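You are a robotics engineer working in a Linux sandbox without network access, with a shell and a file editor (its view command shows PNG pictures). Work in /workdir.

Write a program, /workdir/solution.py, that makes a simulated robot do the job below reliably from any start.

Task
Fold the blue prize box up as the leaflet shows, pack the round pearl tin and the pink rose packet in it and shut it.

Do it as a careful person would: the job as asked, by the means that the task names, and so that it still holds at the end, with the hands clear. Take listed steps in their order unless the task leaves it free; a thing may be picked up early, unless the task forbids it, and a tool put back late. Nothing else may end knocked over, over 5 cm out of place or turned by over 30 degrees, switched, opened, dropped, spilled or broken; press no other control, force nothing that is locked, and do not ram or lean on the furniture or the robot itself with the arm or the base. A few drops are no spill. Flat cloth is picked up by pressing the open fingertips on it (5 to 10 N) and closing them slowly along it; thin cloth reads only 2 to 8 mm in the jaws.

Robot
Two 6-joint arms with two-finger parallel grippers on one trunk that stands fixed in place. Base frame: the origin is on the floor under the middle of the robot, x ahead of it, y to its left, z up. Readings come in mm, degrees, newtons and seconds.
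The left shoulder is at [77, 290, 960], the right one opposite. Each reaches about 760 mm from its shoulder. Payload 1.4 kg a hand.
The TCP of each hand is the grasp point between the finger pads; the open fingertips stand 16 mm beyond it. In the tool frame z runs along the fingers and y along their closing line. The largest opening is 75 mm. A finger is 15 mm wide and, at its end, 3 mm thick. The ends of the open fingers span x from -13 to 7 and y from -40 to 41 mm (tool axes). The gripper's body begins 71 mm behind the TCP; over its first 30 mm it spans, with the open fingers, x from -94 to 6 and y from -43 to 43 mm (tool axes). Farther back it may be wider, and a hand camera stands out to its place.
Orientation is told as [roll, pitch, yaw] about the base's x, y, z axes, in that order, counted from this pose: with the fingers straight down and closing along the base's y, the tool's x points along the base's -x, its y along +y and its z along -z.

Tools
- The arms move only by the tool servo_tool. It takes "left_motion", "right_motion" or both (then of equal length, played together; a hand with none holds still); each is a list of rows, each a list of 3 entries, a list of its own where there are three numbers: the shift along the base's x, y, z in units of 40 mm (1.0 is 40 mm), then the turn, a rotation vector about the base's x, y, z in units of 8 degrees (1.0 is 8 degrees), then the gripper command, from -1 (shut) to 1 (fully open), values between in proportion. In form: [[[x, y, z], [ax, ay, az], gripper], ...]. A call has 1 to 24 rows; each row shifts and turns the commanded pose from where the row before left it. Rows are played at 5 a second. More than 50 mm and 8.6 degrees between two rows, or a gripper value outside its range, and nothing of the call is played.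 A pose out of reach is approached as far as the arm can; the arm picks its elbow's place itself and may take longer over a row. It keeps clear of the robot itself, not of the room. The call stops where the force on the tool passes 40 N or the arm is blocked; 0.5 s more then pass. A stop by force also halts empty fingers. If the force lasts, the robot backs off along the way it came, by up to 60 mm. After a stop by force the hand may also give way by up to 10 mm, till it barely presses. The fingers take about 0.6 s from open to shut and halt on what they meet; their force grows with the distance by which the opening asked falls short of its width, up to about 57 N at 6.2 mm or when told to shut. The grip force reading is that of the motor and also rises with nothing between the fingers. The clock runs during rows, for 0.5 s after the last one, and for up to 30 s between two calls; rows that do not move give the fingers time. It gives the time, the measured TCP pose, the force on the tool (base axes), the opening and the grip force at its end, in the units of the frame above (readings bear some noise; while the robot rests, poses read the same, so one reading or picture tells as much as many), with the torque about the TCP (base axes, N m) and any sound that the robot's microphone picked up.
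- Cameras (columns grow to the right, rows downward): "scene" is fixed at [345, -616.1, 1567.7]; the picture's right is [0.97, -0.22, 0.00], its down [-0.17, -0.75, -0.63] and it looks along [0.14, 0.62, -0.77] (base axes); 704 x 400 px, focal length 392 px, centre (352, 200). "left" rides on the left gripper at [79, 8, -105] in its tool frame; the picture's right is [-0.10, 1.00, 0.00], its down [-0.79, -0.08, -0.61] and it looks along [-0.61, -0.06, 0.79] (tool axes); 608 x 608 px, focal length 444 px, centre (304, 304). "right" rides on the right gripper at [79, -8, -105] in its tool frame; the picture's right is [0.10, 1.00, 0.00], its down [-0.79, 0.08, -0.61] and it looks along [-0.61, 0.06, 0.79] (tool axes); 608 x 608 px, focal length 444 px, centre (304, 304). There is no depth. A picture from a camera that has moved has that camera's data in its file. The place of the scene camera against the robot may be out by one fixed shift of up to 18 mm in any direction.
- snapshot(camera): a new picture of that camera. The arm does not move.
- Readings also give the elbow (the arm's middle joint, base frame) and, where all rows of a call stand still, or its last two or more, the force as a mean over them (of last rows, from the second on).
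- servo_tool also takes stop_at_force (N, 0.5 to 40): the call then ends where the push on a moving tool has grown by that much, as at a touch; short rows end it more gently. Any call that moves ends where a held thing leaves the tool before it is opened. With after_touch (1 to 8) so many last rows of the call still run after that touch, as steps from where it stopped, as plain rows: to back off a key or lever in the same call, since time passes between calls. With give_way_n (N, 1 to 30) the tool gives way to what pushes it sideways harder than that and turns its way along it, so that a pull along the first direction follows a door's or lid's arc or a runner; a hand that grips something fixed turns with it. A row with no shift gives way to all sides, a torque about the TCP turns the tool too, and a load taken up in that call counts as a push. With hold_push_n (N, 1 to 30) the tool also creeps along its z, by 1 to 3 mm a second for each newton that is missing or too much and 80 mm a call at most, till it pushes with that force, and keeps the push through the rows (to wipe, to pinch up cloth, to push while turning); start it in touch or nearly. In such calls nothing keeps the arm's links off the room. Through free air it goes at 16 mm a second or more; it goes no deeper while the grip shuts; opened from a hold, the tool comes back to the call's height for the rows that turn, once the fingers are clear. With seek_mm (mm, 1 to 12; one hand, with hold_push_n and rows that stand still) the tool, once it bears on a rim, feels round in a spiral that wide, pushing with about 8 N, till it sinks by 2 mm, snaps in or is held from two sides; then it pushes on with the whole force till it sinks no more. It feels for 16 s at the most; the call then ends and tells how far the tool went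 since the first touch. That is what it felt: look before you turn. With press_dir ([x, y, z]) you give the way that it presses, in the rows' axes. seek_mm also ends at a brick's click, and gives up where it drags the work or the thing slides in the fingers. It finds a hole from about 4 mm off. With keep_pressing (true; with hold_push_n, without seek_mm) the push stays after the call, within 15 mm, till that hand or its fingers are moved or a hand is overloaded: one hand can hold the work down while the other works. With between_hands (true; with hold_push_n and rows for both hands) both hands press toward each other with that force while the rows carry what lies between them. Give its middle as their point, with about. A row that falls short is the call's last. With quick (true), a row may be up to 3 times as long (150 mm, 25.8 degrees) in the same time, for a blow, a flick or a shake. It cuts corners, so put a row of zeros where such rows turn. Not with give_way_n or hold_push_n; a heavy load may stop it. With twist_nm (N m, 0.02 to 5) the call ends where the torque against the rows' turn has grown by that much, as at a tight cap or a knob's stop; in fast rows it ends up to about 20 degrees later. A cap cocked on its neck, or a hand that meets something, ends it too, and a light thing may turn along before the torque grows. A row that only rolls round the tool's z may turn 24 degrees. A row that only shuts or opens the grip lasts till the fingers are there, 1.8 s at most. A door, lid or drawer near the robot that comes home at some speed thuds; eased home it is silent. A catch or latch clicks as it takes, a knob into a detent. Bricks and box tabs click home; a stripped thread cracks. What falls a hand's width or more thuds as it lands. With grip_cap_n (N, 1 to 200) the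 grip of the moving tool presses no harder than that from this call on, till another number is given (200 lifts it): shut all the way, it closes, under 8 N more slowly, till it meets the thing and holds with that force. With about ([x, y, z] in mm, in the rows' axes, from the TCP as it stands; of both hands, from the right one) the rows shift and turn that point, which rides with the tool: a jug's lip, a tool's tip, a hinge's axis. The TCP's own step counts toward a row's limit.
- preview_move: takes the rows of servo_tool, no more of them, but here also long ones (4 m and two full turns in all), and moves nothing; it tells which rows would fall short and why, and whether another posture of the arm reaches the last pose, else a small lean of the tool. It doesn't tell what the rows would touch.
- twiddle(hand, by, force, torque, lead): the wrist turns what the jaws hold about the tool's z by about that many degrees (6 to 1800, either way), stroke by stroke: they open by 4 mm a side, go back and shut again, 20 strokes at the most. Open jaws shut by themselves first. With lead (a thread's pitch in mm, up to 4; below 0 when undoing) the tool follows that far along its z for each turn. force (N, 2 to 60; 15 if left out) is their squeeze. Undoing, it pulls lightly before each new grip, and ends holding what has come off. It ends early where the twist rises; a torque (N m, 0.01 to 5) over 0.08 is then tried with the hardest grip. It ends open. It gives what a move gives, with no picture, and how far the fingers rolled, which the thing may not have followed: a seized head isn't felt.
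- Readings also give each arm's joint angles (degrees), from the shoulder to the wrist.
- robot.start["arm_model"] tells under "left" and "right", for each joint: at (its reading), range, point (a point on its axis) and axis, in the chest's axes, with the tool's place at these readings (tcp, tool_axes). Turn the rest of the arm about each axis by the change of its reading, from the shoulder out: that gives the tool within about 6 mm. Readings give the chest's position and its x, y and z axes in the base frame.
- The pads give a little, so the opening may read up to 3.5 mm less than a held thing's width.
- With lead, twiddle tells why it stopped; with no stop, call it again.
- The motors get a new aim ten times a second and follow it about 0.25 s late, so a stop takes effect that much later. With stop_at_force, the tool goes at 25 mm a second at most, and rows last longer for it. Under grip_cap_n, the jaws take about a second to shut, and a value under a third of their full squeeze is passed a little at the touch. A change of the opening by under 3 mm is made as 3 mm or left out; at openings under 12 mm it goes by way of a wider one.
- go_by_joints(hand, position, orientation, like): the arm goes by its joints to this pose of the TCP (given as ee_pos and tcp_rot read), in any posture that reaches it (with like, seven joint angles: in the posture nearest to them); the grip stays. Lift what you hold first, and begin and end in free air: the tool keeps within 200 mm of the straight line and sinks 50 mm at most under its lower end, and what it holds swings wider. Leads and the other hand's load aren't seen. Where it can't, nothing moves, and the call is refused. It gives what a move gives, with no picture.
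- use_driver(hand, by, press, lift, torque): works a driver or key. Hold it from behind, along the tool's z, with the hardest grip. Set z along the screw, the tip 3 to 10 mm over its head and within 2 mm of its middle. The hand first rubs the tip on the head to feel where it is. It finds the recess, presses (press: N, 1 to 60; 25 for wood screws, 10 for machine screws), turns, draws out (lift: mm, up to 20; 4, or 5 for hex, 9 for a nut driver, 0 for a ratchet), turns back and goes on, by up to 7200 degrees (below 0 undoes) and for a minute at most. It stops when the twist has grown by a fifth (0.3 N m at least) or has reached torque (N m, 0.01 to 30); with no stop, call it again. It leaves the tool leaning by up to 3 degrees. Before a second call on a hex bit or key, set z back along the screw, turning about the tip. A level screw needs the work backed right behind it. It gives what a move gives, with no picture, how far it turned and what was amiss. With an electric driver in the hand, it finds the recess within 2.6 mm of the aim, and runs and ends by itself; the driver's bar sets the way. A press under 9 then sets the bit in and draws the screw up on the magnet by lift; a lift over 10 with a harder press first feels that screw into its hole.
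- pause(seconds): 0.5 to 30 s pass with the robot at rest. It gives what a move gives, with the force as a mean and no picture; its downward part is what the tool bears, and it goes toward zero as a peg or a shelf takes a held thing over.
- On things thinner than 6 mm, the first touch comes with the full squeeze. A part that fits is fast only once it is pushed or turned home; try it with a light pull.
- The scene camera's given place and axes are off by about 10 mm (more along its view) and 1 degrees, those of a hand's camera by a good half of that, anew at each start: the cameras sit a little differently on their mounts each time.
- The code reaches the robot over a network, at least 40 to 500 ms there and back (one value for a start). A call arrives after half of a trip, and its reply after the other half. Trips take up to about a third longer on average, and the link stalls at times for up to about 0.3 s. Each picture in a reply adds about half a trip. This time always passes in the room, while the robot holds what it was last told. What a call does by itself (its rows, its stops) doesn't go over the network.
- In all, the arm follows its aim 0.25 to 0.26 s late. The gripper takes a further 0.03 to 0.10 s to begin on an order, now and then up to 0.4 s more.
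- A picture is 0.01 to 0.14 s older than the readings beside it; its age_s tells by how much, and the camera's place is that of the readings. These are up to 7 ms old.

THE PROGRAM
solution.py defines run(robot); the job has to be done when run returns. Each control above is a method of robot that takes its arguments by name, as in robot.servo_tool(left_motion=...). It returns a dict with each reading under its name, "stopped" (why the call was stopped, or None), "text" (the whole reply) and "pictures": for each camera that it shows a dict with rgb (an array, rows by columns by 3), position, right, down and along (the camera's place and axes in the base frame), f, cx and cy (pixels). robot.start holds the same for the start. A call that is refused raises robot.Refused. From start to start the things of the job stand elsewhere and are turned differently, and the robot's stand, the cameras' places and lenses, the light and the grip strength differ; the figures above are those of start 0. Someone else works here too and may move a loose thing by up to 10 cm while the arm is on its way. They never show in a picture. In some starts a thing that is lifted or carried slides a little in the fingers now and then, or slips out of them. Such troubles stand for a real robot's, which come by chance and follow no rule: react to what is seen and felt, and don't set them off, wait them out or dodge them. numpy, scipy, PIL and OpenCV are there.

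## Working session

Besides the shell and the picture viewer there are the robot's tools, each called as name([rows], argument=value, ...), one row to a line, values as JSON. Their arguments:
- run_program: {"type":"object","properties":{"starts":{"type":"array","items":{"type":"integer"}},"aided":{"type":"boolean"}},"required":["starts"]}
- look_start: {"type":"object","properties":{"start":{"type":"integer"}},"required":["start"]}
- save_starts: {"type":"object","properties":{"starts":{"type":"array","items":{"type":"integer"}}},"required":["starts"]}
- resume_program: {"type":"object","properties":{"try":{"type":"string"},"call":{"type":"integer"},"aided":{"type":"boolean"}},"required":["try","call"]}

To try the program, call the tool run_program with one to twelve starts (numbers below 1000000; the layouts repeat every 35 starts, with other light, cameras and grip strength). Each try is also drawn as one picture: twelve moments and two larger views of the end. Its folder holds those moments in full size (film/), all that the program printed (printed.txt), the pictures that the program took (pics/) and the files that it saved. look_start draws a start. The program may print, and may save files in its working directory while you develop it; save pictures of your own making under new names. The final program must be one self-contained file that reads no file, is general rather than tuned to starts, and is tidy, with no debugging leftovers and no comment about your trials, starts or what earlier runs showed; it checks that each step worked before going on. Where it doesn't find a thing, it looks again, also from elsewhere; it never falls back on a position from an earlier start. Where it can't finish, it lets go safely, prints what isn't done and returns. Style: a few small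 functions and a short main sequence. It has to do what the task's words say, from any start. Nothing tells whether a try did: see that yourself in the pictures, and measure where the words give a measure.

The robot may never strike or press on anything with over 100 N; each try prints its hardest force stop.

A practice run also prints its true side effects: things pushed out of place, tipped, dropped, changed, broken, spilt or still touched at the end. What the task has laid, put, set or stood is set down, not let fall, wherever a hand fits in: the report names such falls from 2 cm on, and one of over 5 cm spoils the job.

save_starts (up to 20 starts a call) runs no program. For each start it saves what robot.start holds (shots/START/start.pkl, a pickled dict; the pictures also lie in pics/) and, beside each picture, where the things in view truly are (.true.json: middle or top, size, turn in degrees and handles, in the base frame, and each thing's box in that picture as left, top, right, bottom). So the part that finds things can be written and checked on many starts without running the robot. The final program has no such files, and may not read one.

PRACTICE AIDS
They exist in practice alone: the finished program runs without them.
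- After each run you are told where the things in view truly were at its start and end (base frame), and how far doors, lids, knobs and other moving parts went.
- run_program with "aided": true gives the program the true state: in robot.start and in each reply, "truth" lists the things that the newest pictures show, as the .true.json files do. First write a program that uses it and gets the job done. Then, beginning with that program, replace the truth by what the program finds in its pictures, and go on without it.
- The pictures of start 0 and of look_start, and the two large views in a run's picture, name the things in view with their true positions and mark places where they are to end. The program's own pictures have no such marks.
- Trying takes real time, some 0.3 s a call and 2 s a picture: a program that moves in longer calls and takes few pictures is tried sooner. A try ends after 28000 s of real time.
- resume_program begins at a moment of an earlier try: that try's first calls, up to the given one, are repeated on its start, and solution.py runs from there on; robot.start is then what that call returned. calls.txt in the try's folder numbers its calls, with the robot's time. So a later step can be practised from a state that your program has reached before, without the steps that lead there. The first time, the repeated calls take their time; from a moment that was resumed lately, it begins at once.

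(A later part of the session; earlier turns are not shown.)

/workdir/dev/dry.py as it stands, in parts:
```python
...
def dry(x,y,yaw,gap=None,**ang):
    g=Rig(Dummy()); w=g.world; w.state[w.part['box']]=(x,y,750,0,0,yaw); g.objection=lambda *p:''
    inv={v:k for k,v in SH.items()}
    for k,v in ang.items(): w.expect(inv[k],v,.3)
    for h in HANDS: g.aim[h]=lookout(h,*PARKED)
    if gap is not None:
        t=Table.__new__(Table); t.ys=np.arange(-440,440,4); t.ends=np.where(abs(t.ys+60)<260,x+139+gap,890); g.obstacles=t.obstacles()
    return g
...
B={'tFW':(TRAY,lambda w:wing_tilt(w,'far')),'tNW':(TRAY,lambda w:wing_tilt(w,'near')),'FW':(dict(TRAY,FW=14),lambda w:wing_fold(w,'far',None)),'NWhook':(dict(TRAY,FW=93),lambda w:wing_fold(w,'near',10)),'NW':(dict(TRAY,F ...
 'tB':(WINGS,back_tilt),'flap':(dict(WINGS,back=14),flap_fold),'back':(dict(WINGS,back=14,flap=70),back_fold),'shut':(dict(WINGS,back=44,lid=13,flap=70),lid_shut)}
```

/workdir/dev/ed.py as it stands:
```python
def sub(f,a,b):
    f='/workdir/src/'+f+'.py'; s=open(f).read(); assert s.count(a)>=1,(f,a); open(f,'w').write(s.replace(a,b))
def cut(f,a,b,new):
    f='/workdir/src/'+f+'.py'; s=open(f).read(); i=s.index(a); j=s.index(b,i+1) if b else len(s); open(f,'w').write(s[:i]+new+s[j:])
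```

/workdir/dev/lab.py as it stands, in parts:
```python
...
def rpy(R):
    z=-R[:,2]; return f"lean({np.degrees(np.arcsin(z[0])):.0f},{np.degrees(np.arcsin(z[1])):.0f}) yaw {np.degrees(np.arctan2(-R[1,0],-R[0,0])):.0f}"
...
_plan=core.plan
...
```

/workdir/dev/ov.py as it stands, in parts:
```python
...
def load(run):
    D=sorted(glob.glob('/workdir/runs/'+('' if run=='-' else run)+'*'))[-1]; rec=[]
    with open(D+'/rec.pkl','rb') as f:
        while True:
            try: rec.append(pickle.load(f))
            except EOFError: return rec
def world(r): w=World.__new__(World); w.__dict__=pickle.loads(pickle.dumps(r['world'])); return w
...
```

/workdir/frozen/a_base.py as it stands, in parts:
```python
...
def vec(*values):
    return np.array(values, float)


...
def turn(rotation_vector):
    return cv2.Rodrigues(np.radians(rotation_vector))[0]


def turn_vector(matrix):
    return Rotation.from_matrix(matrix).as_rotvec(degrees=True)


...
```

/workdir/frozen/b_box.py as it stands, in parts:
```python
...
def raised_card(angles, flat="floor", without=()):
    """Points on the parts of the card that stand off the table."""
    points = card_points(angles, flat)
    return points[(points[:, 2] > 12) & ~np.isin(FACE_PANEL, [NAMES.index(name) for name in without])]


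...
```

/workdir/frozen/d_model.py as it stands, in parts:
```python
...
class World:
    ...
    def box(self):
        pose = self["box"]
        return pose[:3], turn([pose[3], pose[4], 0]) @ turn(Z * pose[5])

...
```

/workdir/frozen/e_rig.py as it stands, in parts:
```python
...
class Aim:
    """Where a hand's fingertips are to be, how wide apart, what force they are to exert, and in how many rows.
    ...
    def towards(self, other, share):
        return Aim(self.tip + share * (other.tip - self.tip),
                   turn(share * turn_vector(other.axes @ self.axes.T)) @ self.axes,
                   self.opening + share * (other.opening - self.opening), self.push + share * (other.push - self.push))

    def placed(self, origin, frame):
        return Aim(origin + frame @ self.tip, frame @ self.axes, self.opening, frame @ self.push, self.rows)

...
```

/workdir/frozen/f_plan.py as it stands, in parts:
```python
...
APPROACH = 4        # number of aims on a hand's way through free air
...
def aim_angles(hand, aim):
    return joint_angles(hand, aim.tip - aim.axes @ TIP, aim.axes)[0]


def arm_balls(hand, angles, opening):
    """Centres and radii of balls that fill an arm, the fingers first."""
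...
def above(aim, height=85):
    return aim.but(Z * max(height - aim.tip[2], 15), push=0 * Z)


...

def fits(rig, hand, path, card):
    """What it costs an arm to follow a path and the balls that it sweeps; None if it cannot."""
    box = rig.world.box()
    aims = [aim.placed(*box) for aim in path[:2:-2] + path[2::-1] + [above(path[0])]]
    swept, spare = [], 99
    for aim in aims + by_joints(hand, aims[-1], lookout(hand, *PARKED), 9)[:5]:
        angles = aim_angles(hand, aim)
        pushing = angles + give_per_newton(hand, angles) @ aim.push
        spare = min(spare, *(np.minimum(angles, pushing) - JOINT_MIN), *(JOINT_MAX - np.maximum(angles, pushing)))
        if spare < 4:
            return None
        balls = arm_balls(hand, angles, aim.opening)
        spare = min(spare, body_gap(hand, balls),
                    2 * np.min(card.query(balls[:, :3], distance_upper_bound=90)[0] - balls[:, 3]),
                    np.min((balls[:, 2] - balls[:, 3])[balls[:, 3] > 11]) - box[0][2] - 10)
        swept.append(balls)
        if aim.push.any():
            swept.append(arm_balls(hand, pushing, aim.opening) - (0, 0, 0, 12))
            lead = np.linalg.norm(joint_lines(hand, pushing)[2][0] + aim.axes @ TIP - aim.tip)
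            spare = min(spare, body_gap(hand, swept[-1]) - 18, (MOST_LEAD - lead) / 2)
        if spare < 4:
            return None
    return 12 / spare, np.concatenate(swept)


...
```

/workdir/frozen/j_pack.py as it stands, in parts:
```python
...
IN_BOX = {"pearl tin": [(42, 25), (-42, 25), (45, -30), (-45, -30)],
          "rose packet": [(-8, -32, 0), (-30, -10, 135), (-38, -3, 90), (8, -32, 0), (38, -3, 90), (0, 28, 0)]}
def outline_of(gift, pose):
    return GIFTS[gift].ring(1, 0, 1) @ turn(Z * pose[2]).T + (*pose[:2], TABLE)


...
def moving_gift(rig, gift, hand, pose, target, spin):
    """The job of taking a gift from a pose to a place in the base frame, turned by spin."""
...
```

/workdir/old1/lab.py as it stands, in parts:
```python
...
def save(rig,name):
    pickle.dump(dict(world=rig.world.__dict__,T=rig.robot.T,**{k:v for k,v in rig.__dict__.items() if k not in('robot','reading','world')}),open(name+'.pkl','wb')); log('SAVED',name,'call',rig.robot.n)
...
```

View /workdir/pics/a.png

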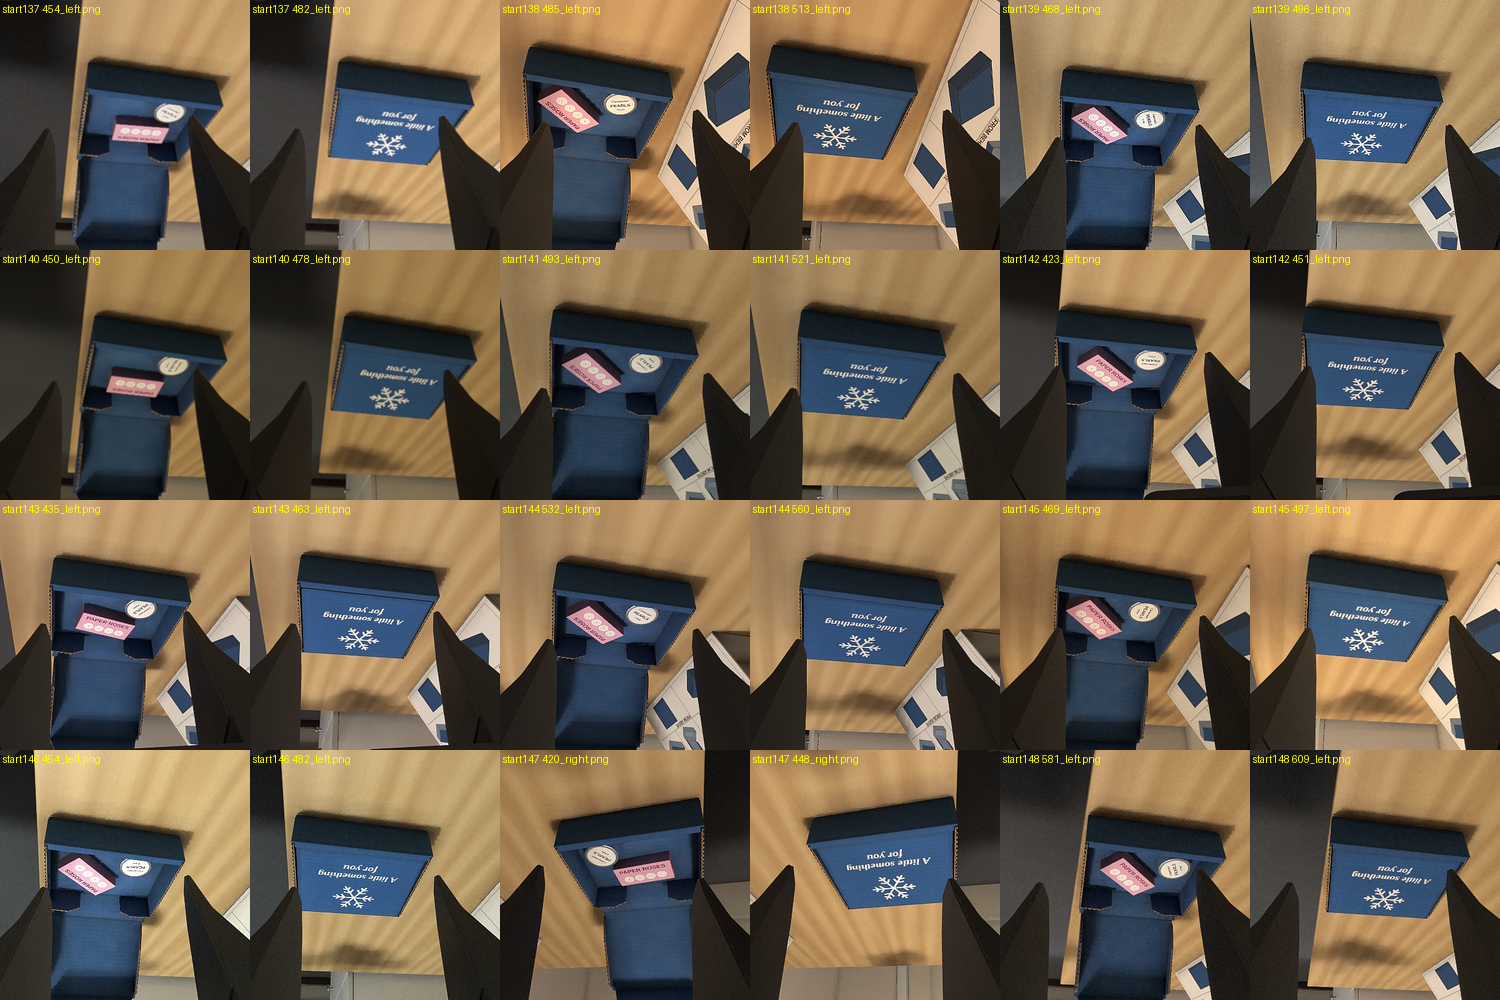

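```bash
cd /workdir; md5sum solution.py old1/solution_109.py runs/109_start148/solution.py; ls -la pics/a.png; grep -nE "DEBUG|open\(|pickle|print\(|truth|/workdir" solution.py; head -30 solution.py
```

```text
41ec1bcdcf9d7cec8dc5961f489d635a  solution.py
41ec1bcdcf9d7cec8dc5961f489d635a  old1/solution_109.py
41ec1bcdcf9d7cec8dc5961f489d635a  runs/109_start148/solution.py
-rw-r--r-- 1 agent agent 2121519 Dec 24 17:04 pics/a.png
1859:        print(f"Stopped: {trouble}. Not done:", ", ".join(step.__name__.replace("_", " ") for step in left))
"""Fold the blue prize box, pack the pearl tin and the rose packet in it and shut it.

Lengths are in mm and angles in degrees. In the box's frame the origin is under the middle of its floor,
x points away from the robot, y towards the front wall and z up.
"""
import re
from contextlib import suppress
from copy import deepcopy
from functools import partial
from itertools import product

import cv2
import numpy as np
from scipy.spatial import cKDTree
from scipy.spatial.distance import cdist
from scipy.spatial.transform import Rotation

HANDS = {"left": 1, "right": -1}
OTHER = {"left": "right", "right": "left"}
X, Y, Z = np.eye(3)
TABLE = 750.0       # height of its top


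class Failed(Exception):
    """A step of the job could not be done."""


# ---------------------------------------------------------------- geometry

def vec(*values):
```

```bash
cd /workdir; sed -n '1,3p;380,384p' runs/109_start137/calls.txt | cut -c1-200; for r in runs/107_start* runs/109_start*; do echo $r grips=$(grep -cE "grip_cap_n\W+20\b" $r/calls.txt) caps=$(grep -c grip_cap $r/calls.txt) held=$(grep -ci "held" $r/calls.txt) stop=$(grep -ci "stop" $r/calls.txt) pics=$(ls $r/pics/*.png | wc -l); done
python - <<'EOF'
import glob
from PIL import Image,ImageDraw
F=sorted(glob.glob('/workdir/runs/109_start148/pics/*t.png'))[-46:]+[sorted(glob.glob(f'/workdir/runs/107_start{s}/pics/*_right.png'))[-3] for s in (125,129)]
S=195; sheet=Image.new('RGB',(S*8,S*6))
for i,f in enumerate(F):
    im=Image.open(f).convert('RGB').resize((S,S),Image.LANCZOS); ImageDraw.Draw(im).text((3,3),f.split('/')[3][-3:]+' '+f.split('/')[-1],fill='yellow'); sheet.paste(im,(i%8*S,i//8*S))
sheet.save('/workdir/pics/b.png')
EOF
```

```text
1 2.4 s servo_tool
2 2.5 s snapshot
3 3.0 s snapshot
380 675.3 s snapshot
381 680.2 s servo_tool
382 680.2 s snapshot
383 680.4 s snapshot
384 685.3 s preview_move
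runs/107_start125 grips=0 caps=0 held=0 stop=0 pics=141
runs/107_start126 grips=0 caps=0 held=0 stop=0 pics=123
runs/107_start127 grips=0 caps=0 held=0 stop=0 pics=128
runs/107_start128 grips=0 caps=0 held=0 stop=0 pics=119
runs/107_start129 grips=0 caps=0 held=0 stop=0 pics=143
runs/107_start130 grips=0 caps=0 held=0 stop=0 pics=119
runs/107_start131 grips=0 caps=0 held=0 stop=0 pics=130
runs/107_start132 grips=0 caps=0 held=0 stop=0 pics=137
runs/107_start133 grips=0 caps=0 held=0 stop=0 pics=130
runs/107_start134 grips=0 caps=0 held=0 stop=0 pics=117
runs/107_start135 grips=0 caps=0 held=0 stop=0 pics=123
runs/107_start136 grips=0 caps=0 held=0 stop=0 pics=137
runs/109_start137 grips=0 caps=0 held=0 stop=0 pics=134
runs/109_start138 grips=0 caps=0 held=0 stop=0 pics=135
runs/109_start139 grips=0 caps=0 held=0 stop=0 pics=127
runs/109_start140 grips=0 caps=0 held=0 stop=0 pics=124
runs/109_start141 grips=0 caps=0 held=0 stop=0 pics=139
runs/109_start142 grips=0 caps=0 held=0 stop=0 pics=113
runs/109_start143 grips=0 caps=0 held=0 stop=0 pics=115
runs/109_start144 grips=0 caps=0 held=0 stop=0 pics=149
runs/109_start145 grips=0 caps=0 held=0 stop=0 pics=125
runs/109_start146 grips=0 caps=0 held=0 stop=0 pics=127
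runs/109_start147 grips=0 caps=0 held=0 stop=0 pics=117
runs/109_start148 grips=0 caps=0 held=0 stop=0 pics=167
```

View /workdir/runs/109_start148/film.png

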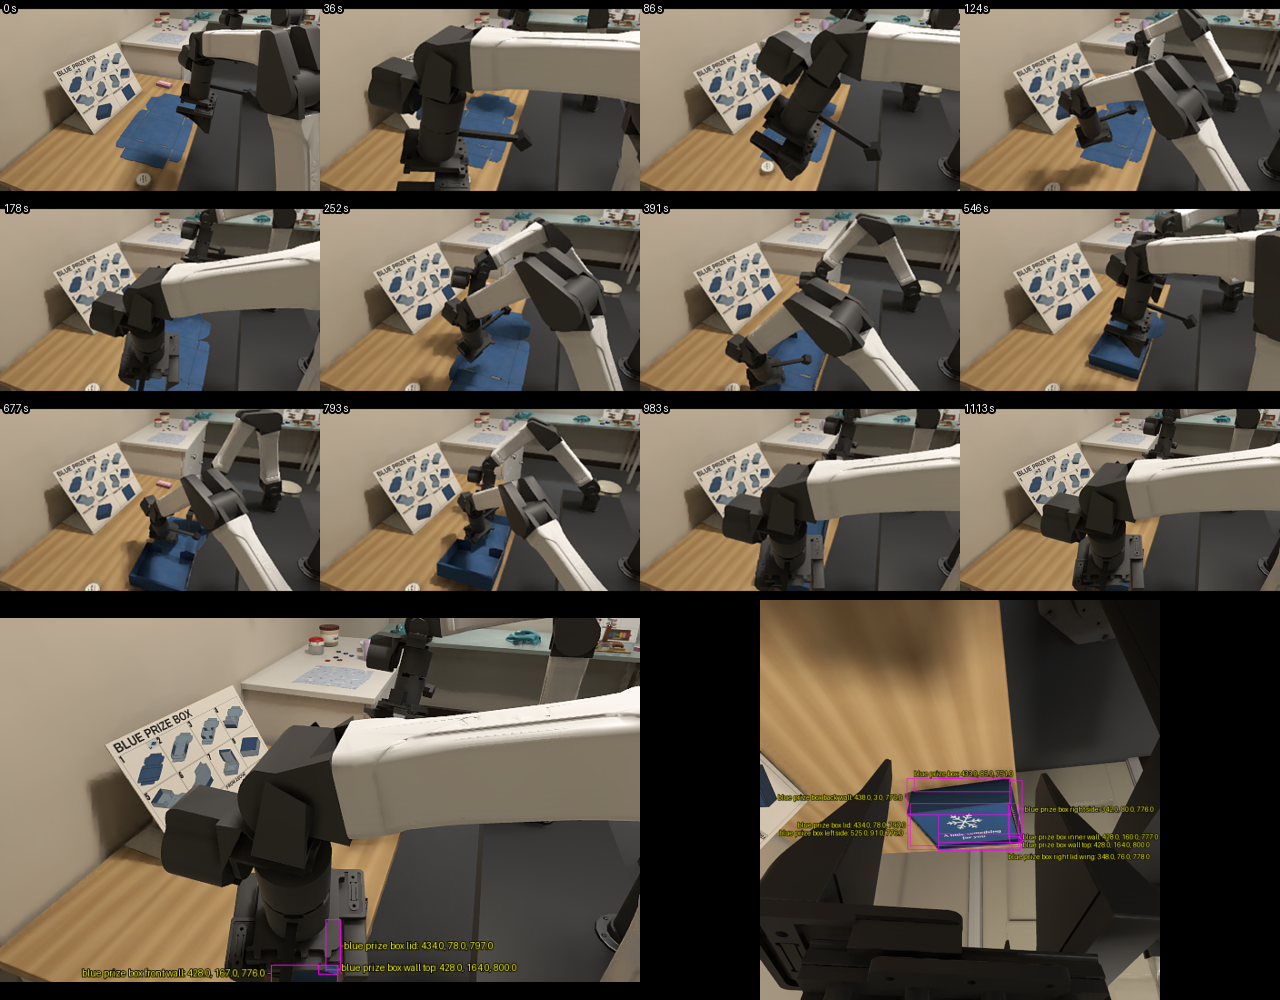

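View /workdir/pics/b.png

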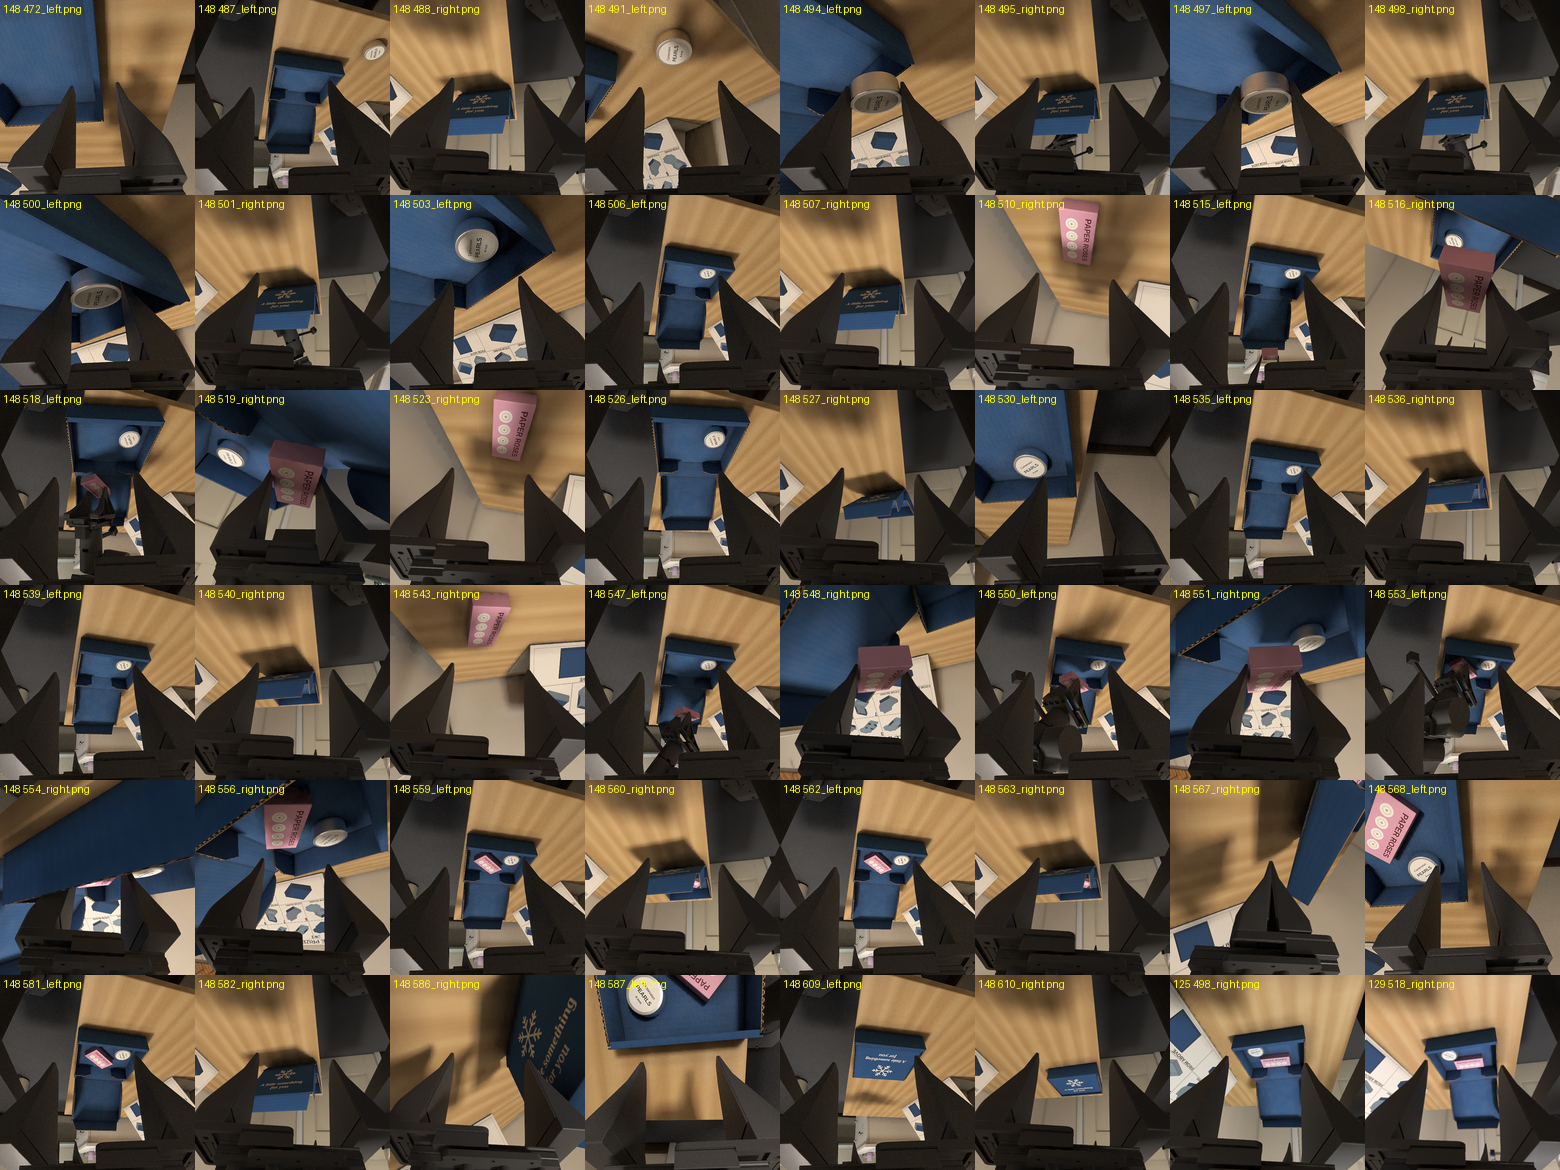

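```bash
cd /workdir; python - <<'EOF'
import glob
from itertools import groupby
from PIL import Image,ImageDraw
S=120; runs=sorted(glob.glob('runs/109_start*')); rows=[]
for r in runs:
    C=[l.split() for l in open(r+'/calls.txt') if l[0].isdigit()]
    P=[p for p in sorted(glob.glob(r+'/pics/*.png')) if not p.split('/')[-1].startswith('000')]
    k=0; single=[]
    for name,g in groupby(C,key=lambda c:c[3]):
        g=list(g)
        if name=='snapshot':
            if len(g)==1: single.append((g[0][1],P[k]))
            k+=len(g)
    print(r,k,len(P),[s[0] for s in single]); rows.append(single)
W=max(map(len,rows)); sheet=Image.new('RGB',(S*W,S*len(rows)))
for j,row in enumerate(rows):
    for i,(t,f) in enumerate(row):
        im=Image.open(f).convert('RGB').resize((S,S),Image.LANCZOS); ImageDraw.Draw(im).text((2,2),runs[j][-3:]+' '+t,fill='yellow'); sheet.paste(im,(i*S,j*S))
sheet.save('pics/c.png')
EOF
```

```text
runs/109_start137 131 131 ['41.9', '55.7', '392.0', '533.2', '550.3', '656.1', '670.1', '688.5', '705.9']
runs/109_start138 132 132 ['456.2', '632.8', '738.4', '756.0', '772.6', '792.8', '809.1', '827.6']
runs/109_start139 124 124 ['441.4', '664.6', '772.3', '789.0', '800.5', '820.3']
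runs/109_start140 121 121 ['418.2', '569.6', '588.0', '697.1', '706.9', '727.1', '743.7', '757.2', '777.8']
runs/109_start141 136 136 ['36.7', '52.6', '472.8', '649.9', '753.4', '768.9', '782.2', '794.6', '820.0', '839.9']
runs/109_start142 110 110 ['385.6', '530.5', '630.3', '647.0', '658.7', '678.9']
runs/109_start143 112 112 ['368.5', '544.4', '646.0', '663.5', '679.7', '698.9']
runs/109_start144 146 146 ['48.9', '63.8', '521.0', '736.5', '836.6', '851.7', '865.0', '884.0']
runs/109_start145 122 122 ['39.9', '49.2', '427.9', '599.2', '696.6', '710.9', '723.2', '740.9']
runs/109_start146 124 124 ['33.1', '48.1', '439.0', '582.5', '684.5', '699.8', '712.1', '730.3']
runs/109_start147 114 114 ['390.4', '525.8', '622.1', '639.6', '653.8', '670.0']
runs/109_start148 164 164 ['48.9', '59.1', '91.6', '108.3', '556.8', '714.2', '734.3', '891.9', '909.6', '922.8', '953.4', '968.0', '992.8', '1016.0']
```

```bash
cd /workdir; python - <<'EOF'
from PIL import Image,ImageDraw
F=[f'runs/109_start148/pics/{n}.png' for n in ('515_left','516_right','518_left','519_right')]+[f'runs/107_start134/pics/{n}.png' for n in ('434_left','438_right','441_left','442_right')]
S=400; sheet=Image.new('RGB',(S*4,S*2))
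for i,f in enumerate(F):
    im=Image.open(f).convert('RGB').resize((S,S),Image.LANCZOS); ImageDraw.Draw(im).text((3,3),f.split('/')[1][-3:]+' '+f.split('/')[-1],fill='yellow'); sheet.paste(im,(i%4*S,i//4*S))
sheet.save('pics/b.png')
EOF
cd dev; timeout 550 python - <<'EOF'
from dry import *
def check(x,pose,back=47):
    g=dry(x,80,0,**dict(WINGS,back=back,lid=12,flap=69)); g.place=vec(x,80,0)
    g.gifts={'pearl tin':vec(x+42,105,0),'rose packet':vec(*pose)}; gift='rose packet'; pose=g.gifts[gift]
    targets=[(vec(x,80,0)+vec(*s)) for s in IN_BOX[gift]]
    others=outline_of('pearl tin',g.gifts['pearl tin']); targets=[t for t in targets if cdist(outline_of(gift,(*t,0)),others).min()>9]
    for target,skew,hand in product(targets,(0,25,-25),['right']):
        spins=(target[2]-pose[2]-skew)%180-vec(0,180)
        try: path=lab._plan(g,*[moving_gift(g,gift,hand,pose+skew*Z,target[:2],s) for s in spins])[hand]; break
        except Failed: pass
    else: print(pose,'none'); return
    o,f=g.world.box(); tree=cKDTree(raised_card(g.world['creases'])@f.T+o); way=path[APPROACH+4:-6]; out=[]
    for a,b in zip(way,way[1:]):
        m=[]
        for t in np.linspace(0,1,6)[1:]:
            s=Aim(a.tip+(b.tip-a.tip)*t,turn(turn_vector(b.axes@a.axes.T)*t)@a.axes,45).placed(o,f); B=arm_balls(hand,aim_angles(hand,s),45); d=tree.query(B[:,:3])[0]-B[:,3]; m.append((round(d.min()),int(d.argmin())//7))
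        out.append('%d(r%d)'%min(m))
    print(pose,target-(x,80,0),skew,rpy(way[0].axes),' '.join(out))
for yaw in (-20,-9,0): check(434,(598,-521,yaw))
for yaw in range(0,180,20): check(390,(656,-304,yaw))
EOF
```

```text
[ 598. -521.  -20.] [ -8. -32.   0.] 0 lean(-34,12) yaw -20 305(r14) 281(r13) 233(r13) 187(r13) 135(r11) 70(r6) 44(r0) 20(r0) 18(r0) 16(r3) 51(r3) 15(r3)
[ 598. -521.   -9.] [ -8. -32.   0.] 0 lean(-35,5) yaw -9 311(r14) 292(r13) 242(r13) 194(r13) 140(r7) 74(r6) 44(r0) 20(r0) 18(r0) 16(r3) 51(r3) 15(r3)
[ 598. -521.    0.] [ -8. -32.   0.] 0 lean(-36,-0) yaw -0 314(r14) 300(r14) 250(r13) 197(r7) 140(r8) 76(r1) 44(r0) 20(r0) 19(r0) 16(r3) 51(r3) 15(r3)
[ 656. -304.    0.] [ -8. -32.   0.] 0 lean(-36,-0) yaw -0 172(r13) 141(r13) 106(r9) 65(r6) 38(r0) 42(r0) 39(r0) 20(r3) 23(r3) 45(r3) 51(r3) 15(r3)
[ 656. -304.   20.] [ -8. -32.   0.] 0 lean(-34,-12) yaw 20 194(r13) 160(r13) 125(r13) 71(r6) 39(r0) 41(r0) 36(r0) 20(r3) 23(r3) 45(r3) 51(r3) 15(r3)
[ 656. -304.   40.] [ -8. -32.   0.] 0 lean(-32,-16) yaw 40 198(r13) 161(r13) 122(r7) 71(r6) 36(r0) 38(r0) 35(r0) 25(r3) 27(r3) 48(r3) 54(r3) 21(r3)
[ 656. -304.   60.] [ -8. -32.   0.] 0 lean(-29,-23) yaw 60 197(r8) 153(r8) 111(r8) 65(r7) 35(r0) 35(r0) 33(r0) 29(r3) 30(r3) 50(r3) 56(r3) 26(r3)
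[ 656. -304.   80.] [ -8. -32.   0.] 25 lean(-21,30) yaw -75 129(r10) 83(r10) 47(r10) 11(r10) -14(r10) -6(r10) 35(r3) 18(r3) 24(r3) 43(r3) 45(r6) 11(r3)
[ 656. -304.  100.] [ -8. -32.   0.] 0 lean(-19,32) yaw -80 134(r10) 85(r10) 44(r10) 4(r10) -10(r10) -2(r10) 35(r3) 18(r3) 24(r3) 43(r3) 45(r6) 11(r3)
[ 656. -304.  120.] [ -8. -32.   0.] 0 lean(-29,23) yaw -60 124(r10) 90(r10) 63(r10) 30(r10) -9(r10) 2(r10) 37(r3) 19(r3) 24(r3) 42(r3) 45(r6) 11(r3)
[ 656. -304.  140.] [ -8. -32.   0.] 0 lean(-32,16) yaw -40 138(r10) 108(r10) 85(r10) 47(r10) 3(r10) 17(r10) 38(r3) 19(r3) 23(r3) 45(r3) 49(r3) 12(r3)
[ 656. -304.  160.] [ -8. -32.   0.] 0 lean(-34,12) yaw -20 156(r13) 127(r13) 90(r9) 58(r10) 17(r10) 27(r10) 39(r3) 19(r3) 23(r3) 46(r3) 51(r3) 15(r3)
```

View /workdir/pics/b.png

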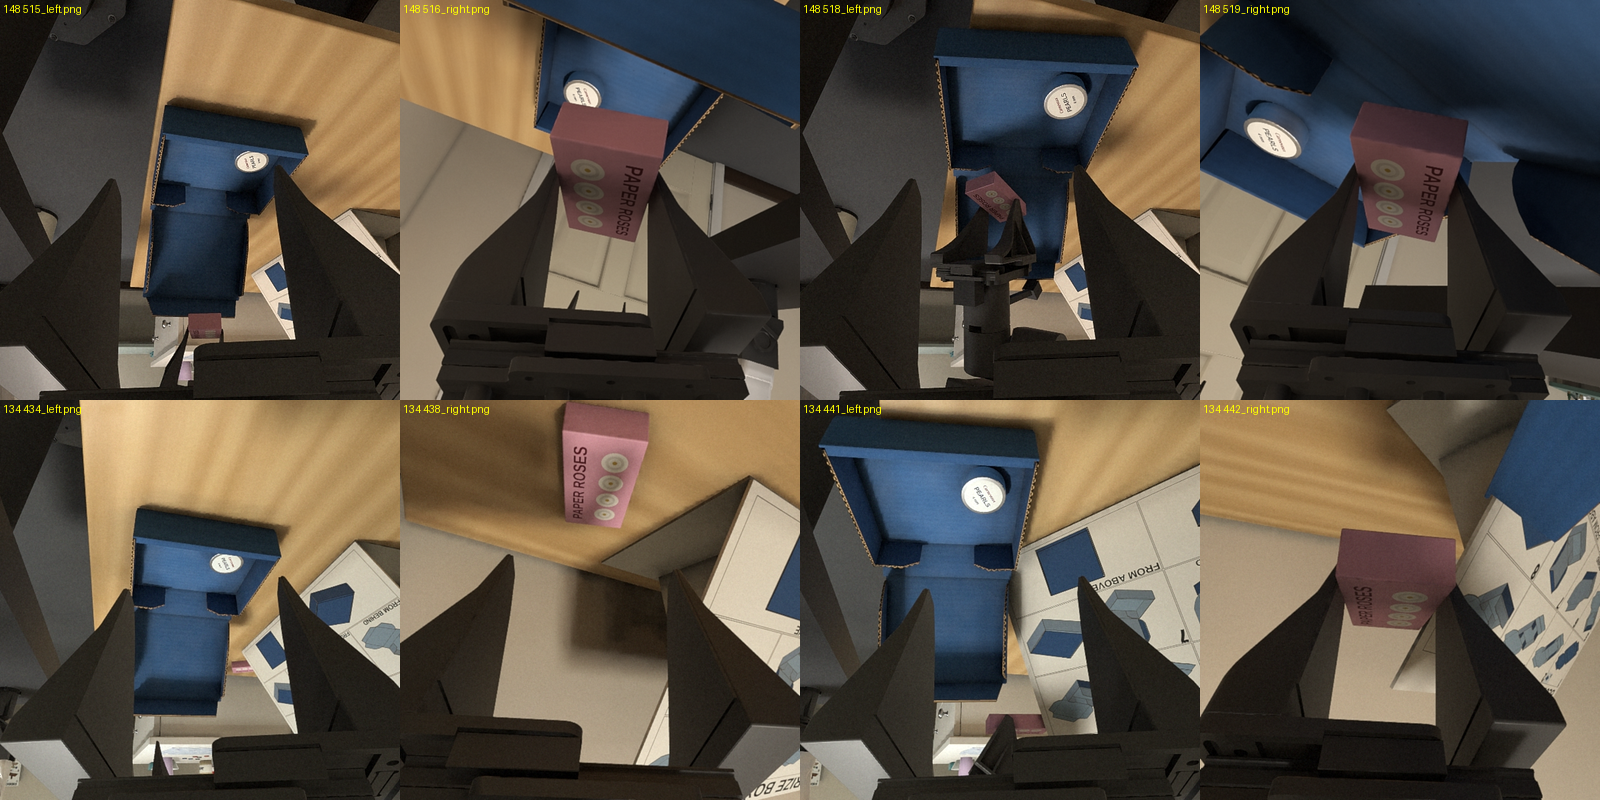

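```bash
cd /workdir; for f in runs/109_start148/pics/{510,516,519}_right.json runs/107_start134/pics/{438,442}_right.json; do python -c "
import json,sys,numpy as np
d=json.load(open('$f')); print('$f'.split('/')[-1],{k:np.round(v,2).tolist() for k,v in d.items() if isinstance(v,list)})"; done; sed -n '/^class Rig/,$p' src/e_rig.py; grep -n "def raised_card" -A10 src/*.py
```

```text
510_right.json {'position': [462.5, -472.2, 919.6], 'right': [0.09, 0.94, -0.32], 'down': [0.49, 0.23, 0.84], 'along': [0.87, -0.23, -0.44]}
516_right.json {'position': [467.4, -148.7, 1055.5], 'right': [-0.88, -0.36, -0.31], 'down': [-0.44, 0.38, 0.81], 'along': [-0.17, 0.85, -0.49]}
519_right.json {'position': [482.9, 0.4, 913.8], 'right': [-0.59, -0.74, -0.31], 'down': [-0.59, 0.13, 0.8], 'along': [-0.55, 0.66, -0.51]}
438_right.json {'position': [500.8, -397.4, 891.3], 'right': [-0.51, 0.86, -0.09], 'down': [0.14, 0.19, 0.97], 'along': [0.85, 0.48, -0.21]}
442_right.json {'position': [297.2, -29.7, 1017.4], 'right': [-0.19, 0.98, -0.03], 'down': [0.24, 0.08, 0.97], 'along': [0.95, 0.17, -0.25]}
class Rig:
    """The robot, moved by the true places of its fingertips."""

    def __init__(self, robot):
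        self.robot, self.reading, self.world = robot, robot.start, World()
        self.command, self.aim, self.lead, self.wood, self.obstacles = {}, {}, {}, {}, np.zeros((1, 3))
        self.table, self.place, self.gifts, self.heard, self.tries = None, None, {}, "", 0
        for hand in HANDS:
            self.settle(hand, 75)

    def settle(self, hand, opening):
        """Takes the place where a hand has come to rest as its aim."""
        position, axes = self.world.true_pose(hand, *self.read(hand))
        self.command[hand], self.lead[hand] = self.read(hand), np.zeros(6)
        self.aim[hand] = Aim(position + axes @ TIP, axes, opening)

    def stay(self, hand):
        """Sends a hand to where it is, so that its commanded pose is known again."""
        self.settle(hand, self.aim[hand].opening)
        with suppress(self.robot.Refused):
            self.robot.go_by_joints(hand=hand, position=self.reading[hand + "_ee_pos"],
                                    orientation=self.reading[hand + "_tcp_rot"])

    def read(self, hand):
        return np.array(self.reading[hand + "_ee_pos"]), tool_axes(*self.reading[hand + "_tcp_rot"])

    def in_box(self, aim):
        origin, frame = self.world.box()
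        return aim.placed(-frame.T @ origin, frame.T)

    def state(self, hand):
        """Where a hand truly is in the box's frame, with its force as the give of its joints tells it."""
        angles = joint_angles(hand, *self.read(hand))[0]
        give = joint_angles(hand, *self.command[hand])[0] - angles - self.lead[hand]
        position, axes = self.world.true_pose(hand, *joint_lines(hand, angles - FLEX * give)[2])
        push = np.linalg.lstsq(give_per_newton(hand, angles) / STICKING[:, None], (1 + FLEX) * give / STICKING,
                               rcond=None)[0]
        return self.in_box(Aim(position + axes @ TIP, axes, self.reading[hand + "_opening"], push))

    def angles_for(self, hand, aim):
        return joint_angles(hand, *self.world.read_pose(hand, aim.tip - aim.axes @ TIP, aim.axes))[0]

    def steps(self, paths, pace, rest):
        """Each hand's path cut into one aim a row, in the base frame."""
        steps = {hand: [self.aim[hand]] for hand in paths}
        for stage in zip(*paths.values()):
            legs = [(steps[hand][-1], aim.placed(*self.world.box())) for hand, aim in zip(paths, stage)]
            count = int(max(max(np.linalg.norm(b.tip - a.tip) / pace, np.linalg.norm(b.push - a.push) / 4, b.rows - 1,
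                                np.linalg.norm(turn_vector(b.axes @ a.axes.T)) / 6) for a, b in legs)) + 1
            for hand, (a, b) in zip(paths, legs):
                steps[hand] += [a.towards(b, (k + 1) / count) for k in range(count)]
        return {hand: aims + aims[-1:] * rest for hand, aims in steps.items()}

    def commands(self, hand, aims):
        """The poses to command so that the soft, sticking joints bring the hand to these aims."""
        angles, poses = [self.angles_for(hand, aim) for aim in aims], [self.command[hand]]
        for aim, before, now in zip(aims[1:], angles, angles[1:]):
            self.lead[hand] = np.clip(self.lead[hand] + 2 * (now - before), -STICKING, STICKING)
            poses.append(joint_lines(hand, now + self.lead[hand] + give_per_newton(hand, now) @ aim.push)[2])
        return poses

    def move(self, paths, pace=30, rest=0, **options):
        """Takes each given hand through its list of aims, pace mm a row; tells whether they went all the way."""
        steps, rows = self.steps(paths, pace, rest), {hand: [] for hand in paths}
        poses = {hand: self.commands(hand, aims) for hand, aims in steps.items()}
        moves = {hand: row_moves(way) for hand, way in poses.items()}
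        parts = np.max([np.linalg.norm(way, axis=2) / (1.2, 1.05) for way in moves.values()], axis=(0, 2)) // 1 + 1
        for hand in paths:
            for (shift, spin), aim, count in zip(moves[hand], steps[hand][1:], parts.astype(int)):
                rows[hand] += [row(shift / count, spin / count, aim.opening)] * count
        for hand in paths:
            self.aim[hand] = steps[hand][-1]
        return all(self.play({hand: rows[hand][first:first + 24] for hand in rows}, **options)
                   for first in range(0, len(rows[hand]), 24))

    def play(self, rows, **options):
        """One call of the servo tool, keeping track of the commanded poses; tells whether all rows were played."""
        self.reading = self.robot.servo_tool(**{hand + "_motion": rows[hand] for hand in rows}, **options)
        self.heard += "".join(re.findall("heard:(.*)", self.reading["text"]))
        cut_short = self.reading["stopped"] or "out of reach" in self.reading["text"]
        for hand in rows:
            for shift, spin, _ in rows[hand]:
                position, axes = self.command[hand]
                self.command[hand] = position + 40 * vec(*shift), turn(8 * vec(*spin)) @ axes
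            if cut_short:
                self.stay(hand)
        return not cut_short

    def objection(self, paths, margin):
        """Why the robot would refuse these paths, if the hands came nearer it and each other by a margin."""
        motions = {}
        for hand, path in paths.items():
            aims = [path[k].placed(*self.world.box()) for k in np.unique(np.linspace(0, len(path) - 1, 24, dtype=int))]
            poses = [self.command[hand]]
            for aim in aims:
                angles = self.angles_for(hand, aim.but(-margin * vec(0.7, HANDS[hand], 0) * aim.push.any()))
                poses.append(joint_lines(hand, angles + give_per_newton(hand, angles) @ aim.push)[2])
            motions[hand + "_motion"] = [row(*move, aim.opening) for move, aim in zip(row_moves(poses), aims)]
        lines = self.robot.preview_move(**motions)["text"].splitlines()
        return " ".join(line for line in lines if "fall short" in line)

    def go(self, hand, *aims, **options):
        return self.move({hand: aims}, **options)

    def shot(self, hand, calibrate=False):
        picture, opening = self.robot.snapshot(camera=hand)["pictures"][hand], self.reading[hand + "_opening"]
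        if hand not in self.world.mounts:
            self.world.mounts[hand], self.wood[hand] = camera_mount(self.robot.start, hand), wood_tint(picture)
        if calibrate:
            self.world.see_fingers(hand, picture, 75)
        return Shot(hand, picture, self.wood[hand], gripper_mask(picture, self.world.tool_view(hand, picture), opening))


src/b_box.py:108:def raised_card(angles, flat="floor", without=()):
src/b_box.py-109-    """Points on the parts of the card that stand off the table."""
src/b_box.py-110-    points = card_points(angles, flat)
src/b_box.py-111-    return points[(points[:, 2] > 12) & ~np.isin(FACE_PANEL, [NAMES.index(name) for name in without])]
src/b_box.py-112-
src/b_box.py-113-
src/b_box.py-114-def with_angles(angles, changes):
src/b_box.py-115-    return np.array([changes.get(name, angle) for name, angle in zip(NAMES[1:], angles)])
src/b_box.py-116-
src/b_box.py-117-
src/b_box.py-118-def on_panel(angles, name, spot, flat="floor"):
```

```bash
cd /workdir/dev; grep -n "def towards" -A6 ../src/e_rig.py; cat core.py; cat > t_same.py <<'EOF'
from dry import *
from multiprocessing import Pool
import time,sys
def f(a):
    k,x,y,yaw=a; ang,job={**A,**B}[k]; g=dry(x,y,yaw,**ang); t=time.time()
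    try: P=lab._plan(g,*job(g.world)); r=' | '.join(rpy(p[5].axes) for p in P.values())
    except Failed: r='--'
    return a,r,time.time()-t
if __name__=='__main__':
    P=[(k,x,15 if k in A else 80,yaw) for k in {**A,**B} for x,yaw in ((360,2),(390,0),(435,-2))]
    pickle.dump(Pool(2).map(f,P,1),open(sys.argv[1],'wb'))
EOF
timeout 280 python t_same.py /tmp/old.pkl
python - <<'EOF'
from ed import *
sub('f_plan','''def fits(rig, hand, path, card):''','''def long_legs(path, spacing=35):
    """Aims that lie closely along those legs of a path that are longer than the spacing."""
    counts = [int(np.linalg.norm(end.tip - start.tip) / spacing) for start, end in zip(path, path[1:])]
    return [start.towards(end, share) for start, end, count in zip(path, path[1:], counts) if count
            for share in np.linspace(0, 1, count + 2)[1:]]


def fits(rig, hand, path, card):''')
sub('f_plan','path[:2:-2] + path[2::-1] + [above(path[0])]]','path[:2:-2] + path[2::-1] + long_legs(path) + [above(path[0])]]')
EOF
timeout 280 python t_same.py /tmp/new.pkl; python - <<'EOF'
import pickle
O,N=[pickle.load(open(f'/tmp/{n}.pkl','rb')) for n in ('old','new')]
print(len(O),sum(o[2] for o in O),sum(o[2] for o in N))
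for o,n in zip(O,N):
    if o[1]!=n[1]: print(o[0],o[1],'->',n[1])
EOF
```

```text
11:    def towards(self, other, share):
12-        return Aim(self.tip + share * (other.tip - self.tip),
13-                   turn(share * turn_vector(other.axes @ self.axes.T)) @ self.axes,
14-                   self.opening + share * (other.opening - self.opening), self.push + share * (other.push - self.push))
15-
16-    def placed(self, origin, frame):
17-        return Aim(origin + frame @ self.tip, frame @ self.axes, self.opening, frame @ self.push, self.rows)
import os,glob,pickle,copy,time
HOOK=[]
def DEBUG(*a):
    for f in HOOK: f(*a)
for _f in sorted(glob.glob(os.environ.get('SRC','/workdir/src')+'/[a-y]_*.py')): exec(compile(open(_f).read(),_f,'exec'))
np.set_printoptions(suppress=True,linewidth=200)
def overlay(w,shot,gain=1.3):
    im=cv2.convertScaleAbs(shot.picture['rgb'],alpha=gain); v=w.box_view(shot); im[shot.kinds==HIDDEN]//=2; im[shot.kinds==HIDDEN,0]+=50
    for p in shot.edges.astype(int): im[p[1],p[0]]=(0,255,0)
    i,u,n,l=expected_edges(shot,v,w['creases']); gaps=shot.nearest_edges(u,n,8)[1] if len(u) else []
    for p,g in zip(u.astype(int),gaps): cv2.circle(im,tuple(map(int,p)),1,(255,255,0) if g<3 else (255,0,0),-1)
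    return im[::-1,::-1].copy()
66 171.59818410873413 175.70128226280212
('tFhook', 360, 15, 2) lean(-5,-10) yaw 91 | lean(-0,20) yaw -0 -> lean(-4,-0) yaw -90 | lean(-0,-30) yaw -0
('tFpry', 360, 15, 2) lean(-5,-10) yaw 91 | lean(-0,20) yaw -0 -> lean(-4,-0) yaw -90 | lean(-0,-30) yaw -0
```

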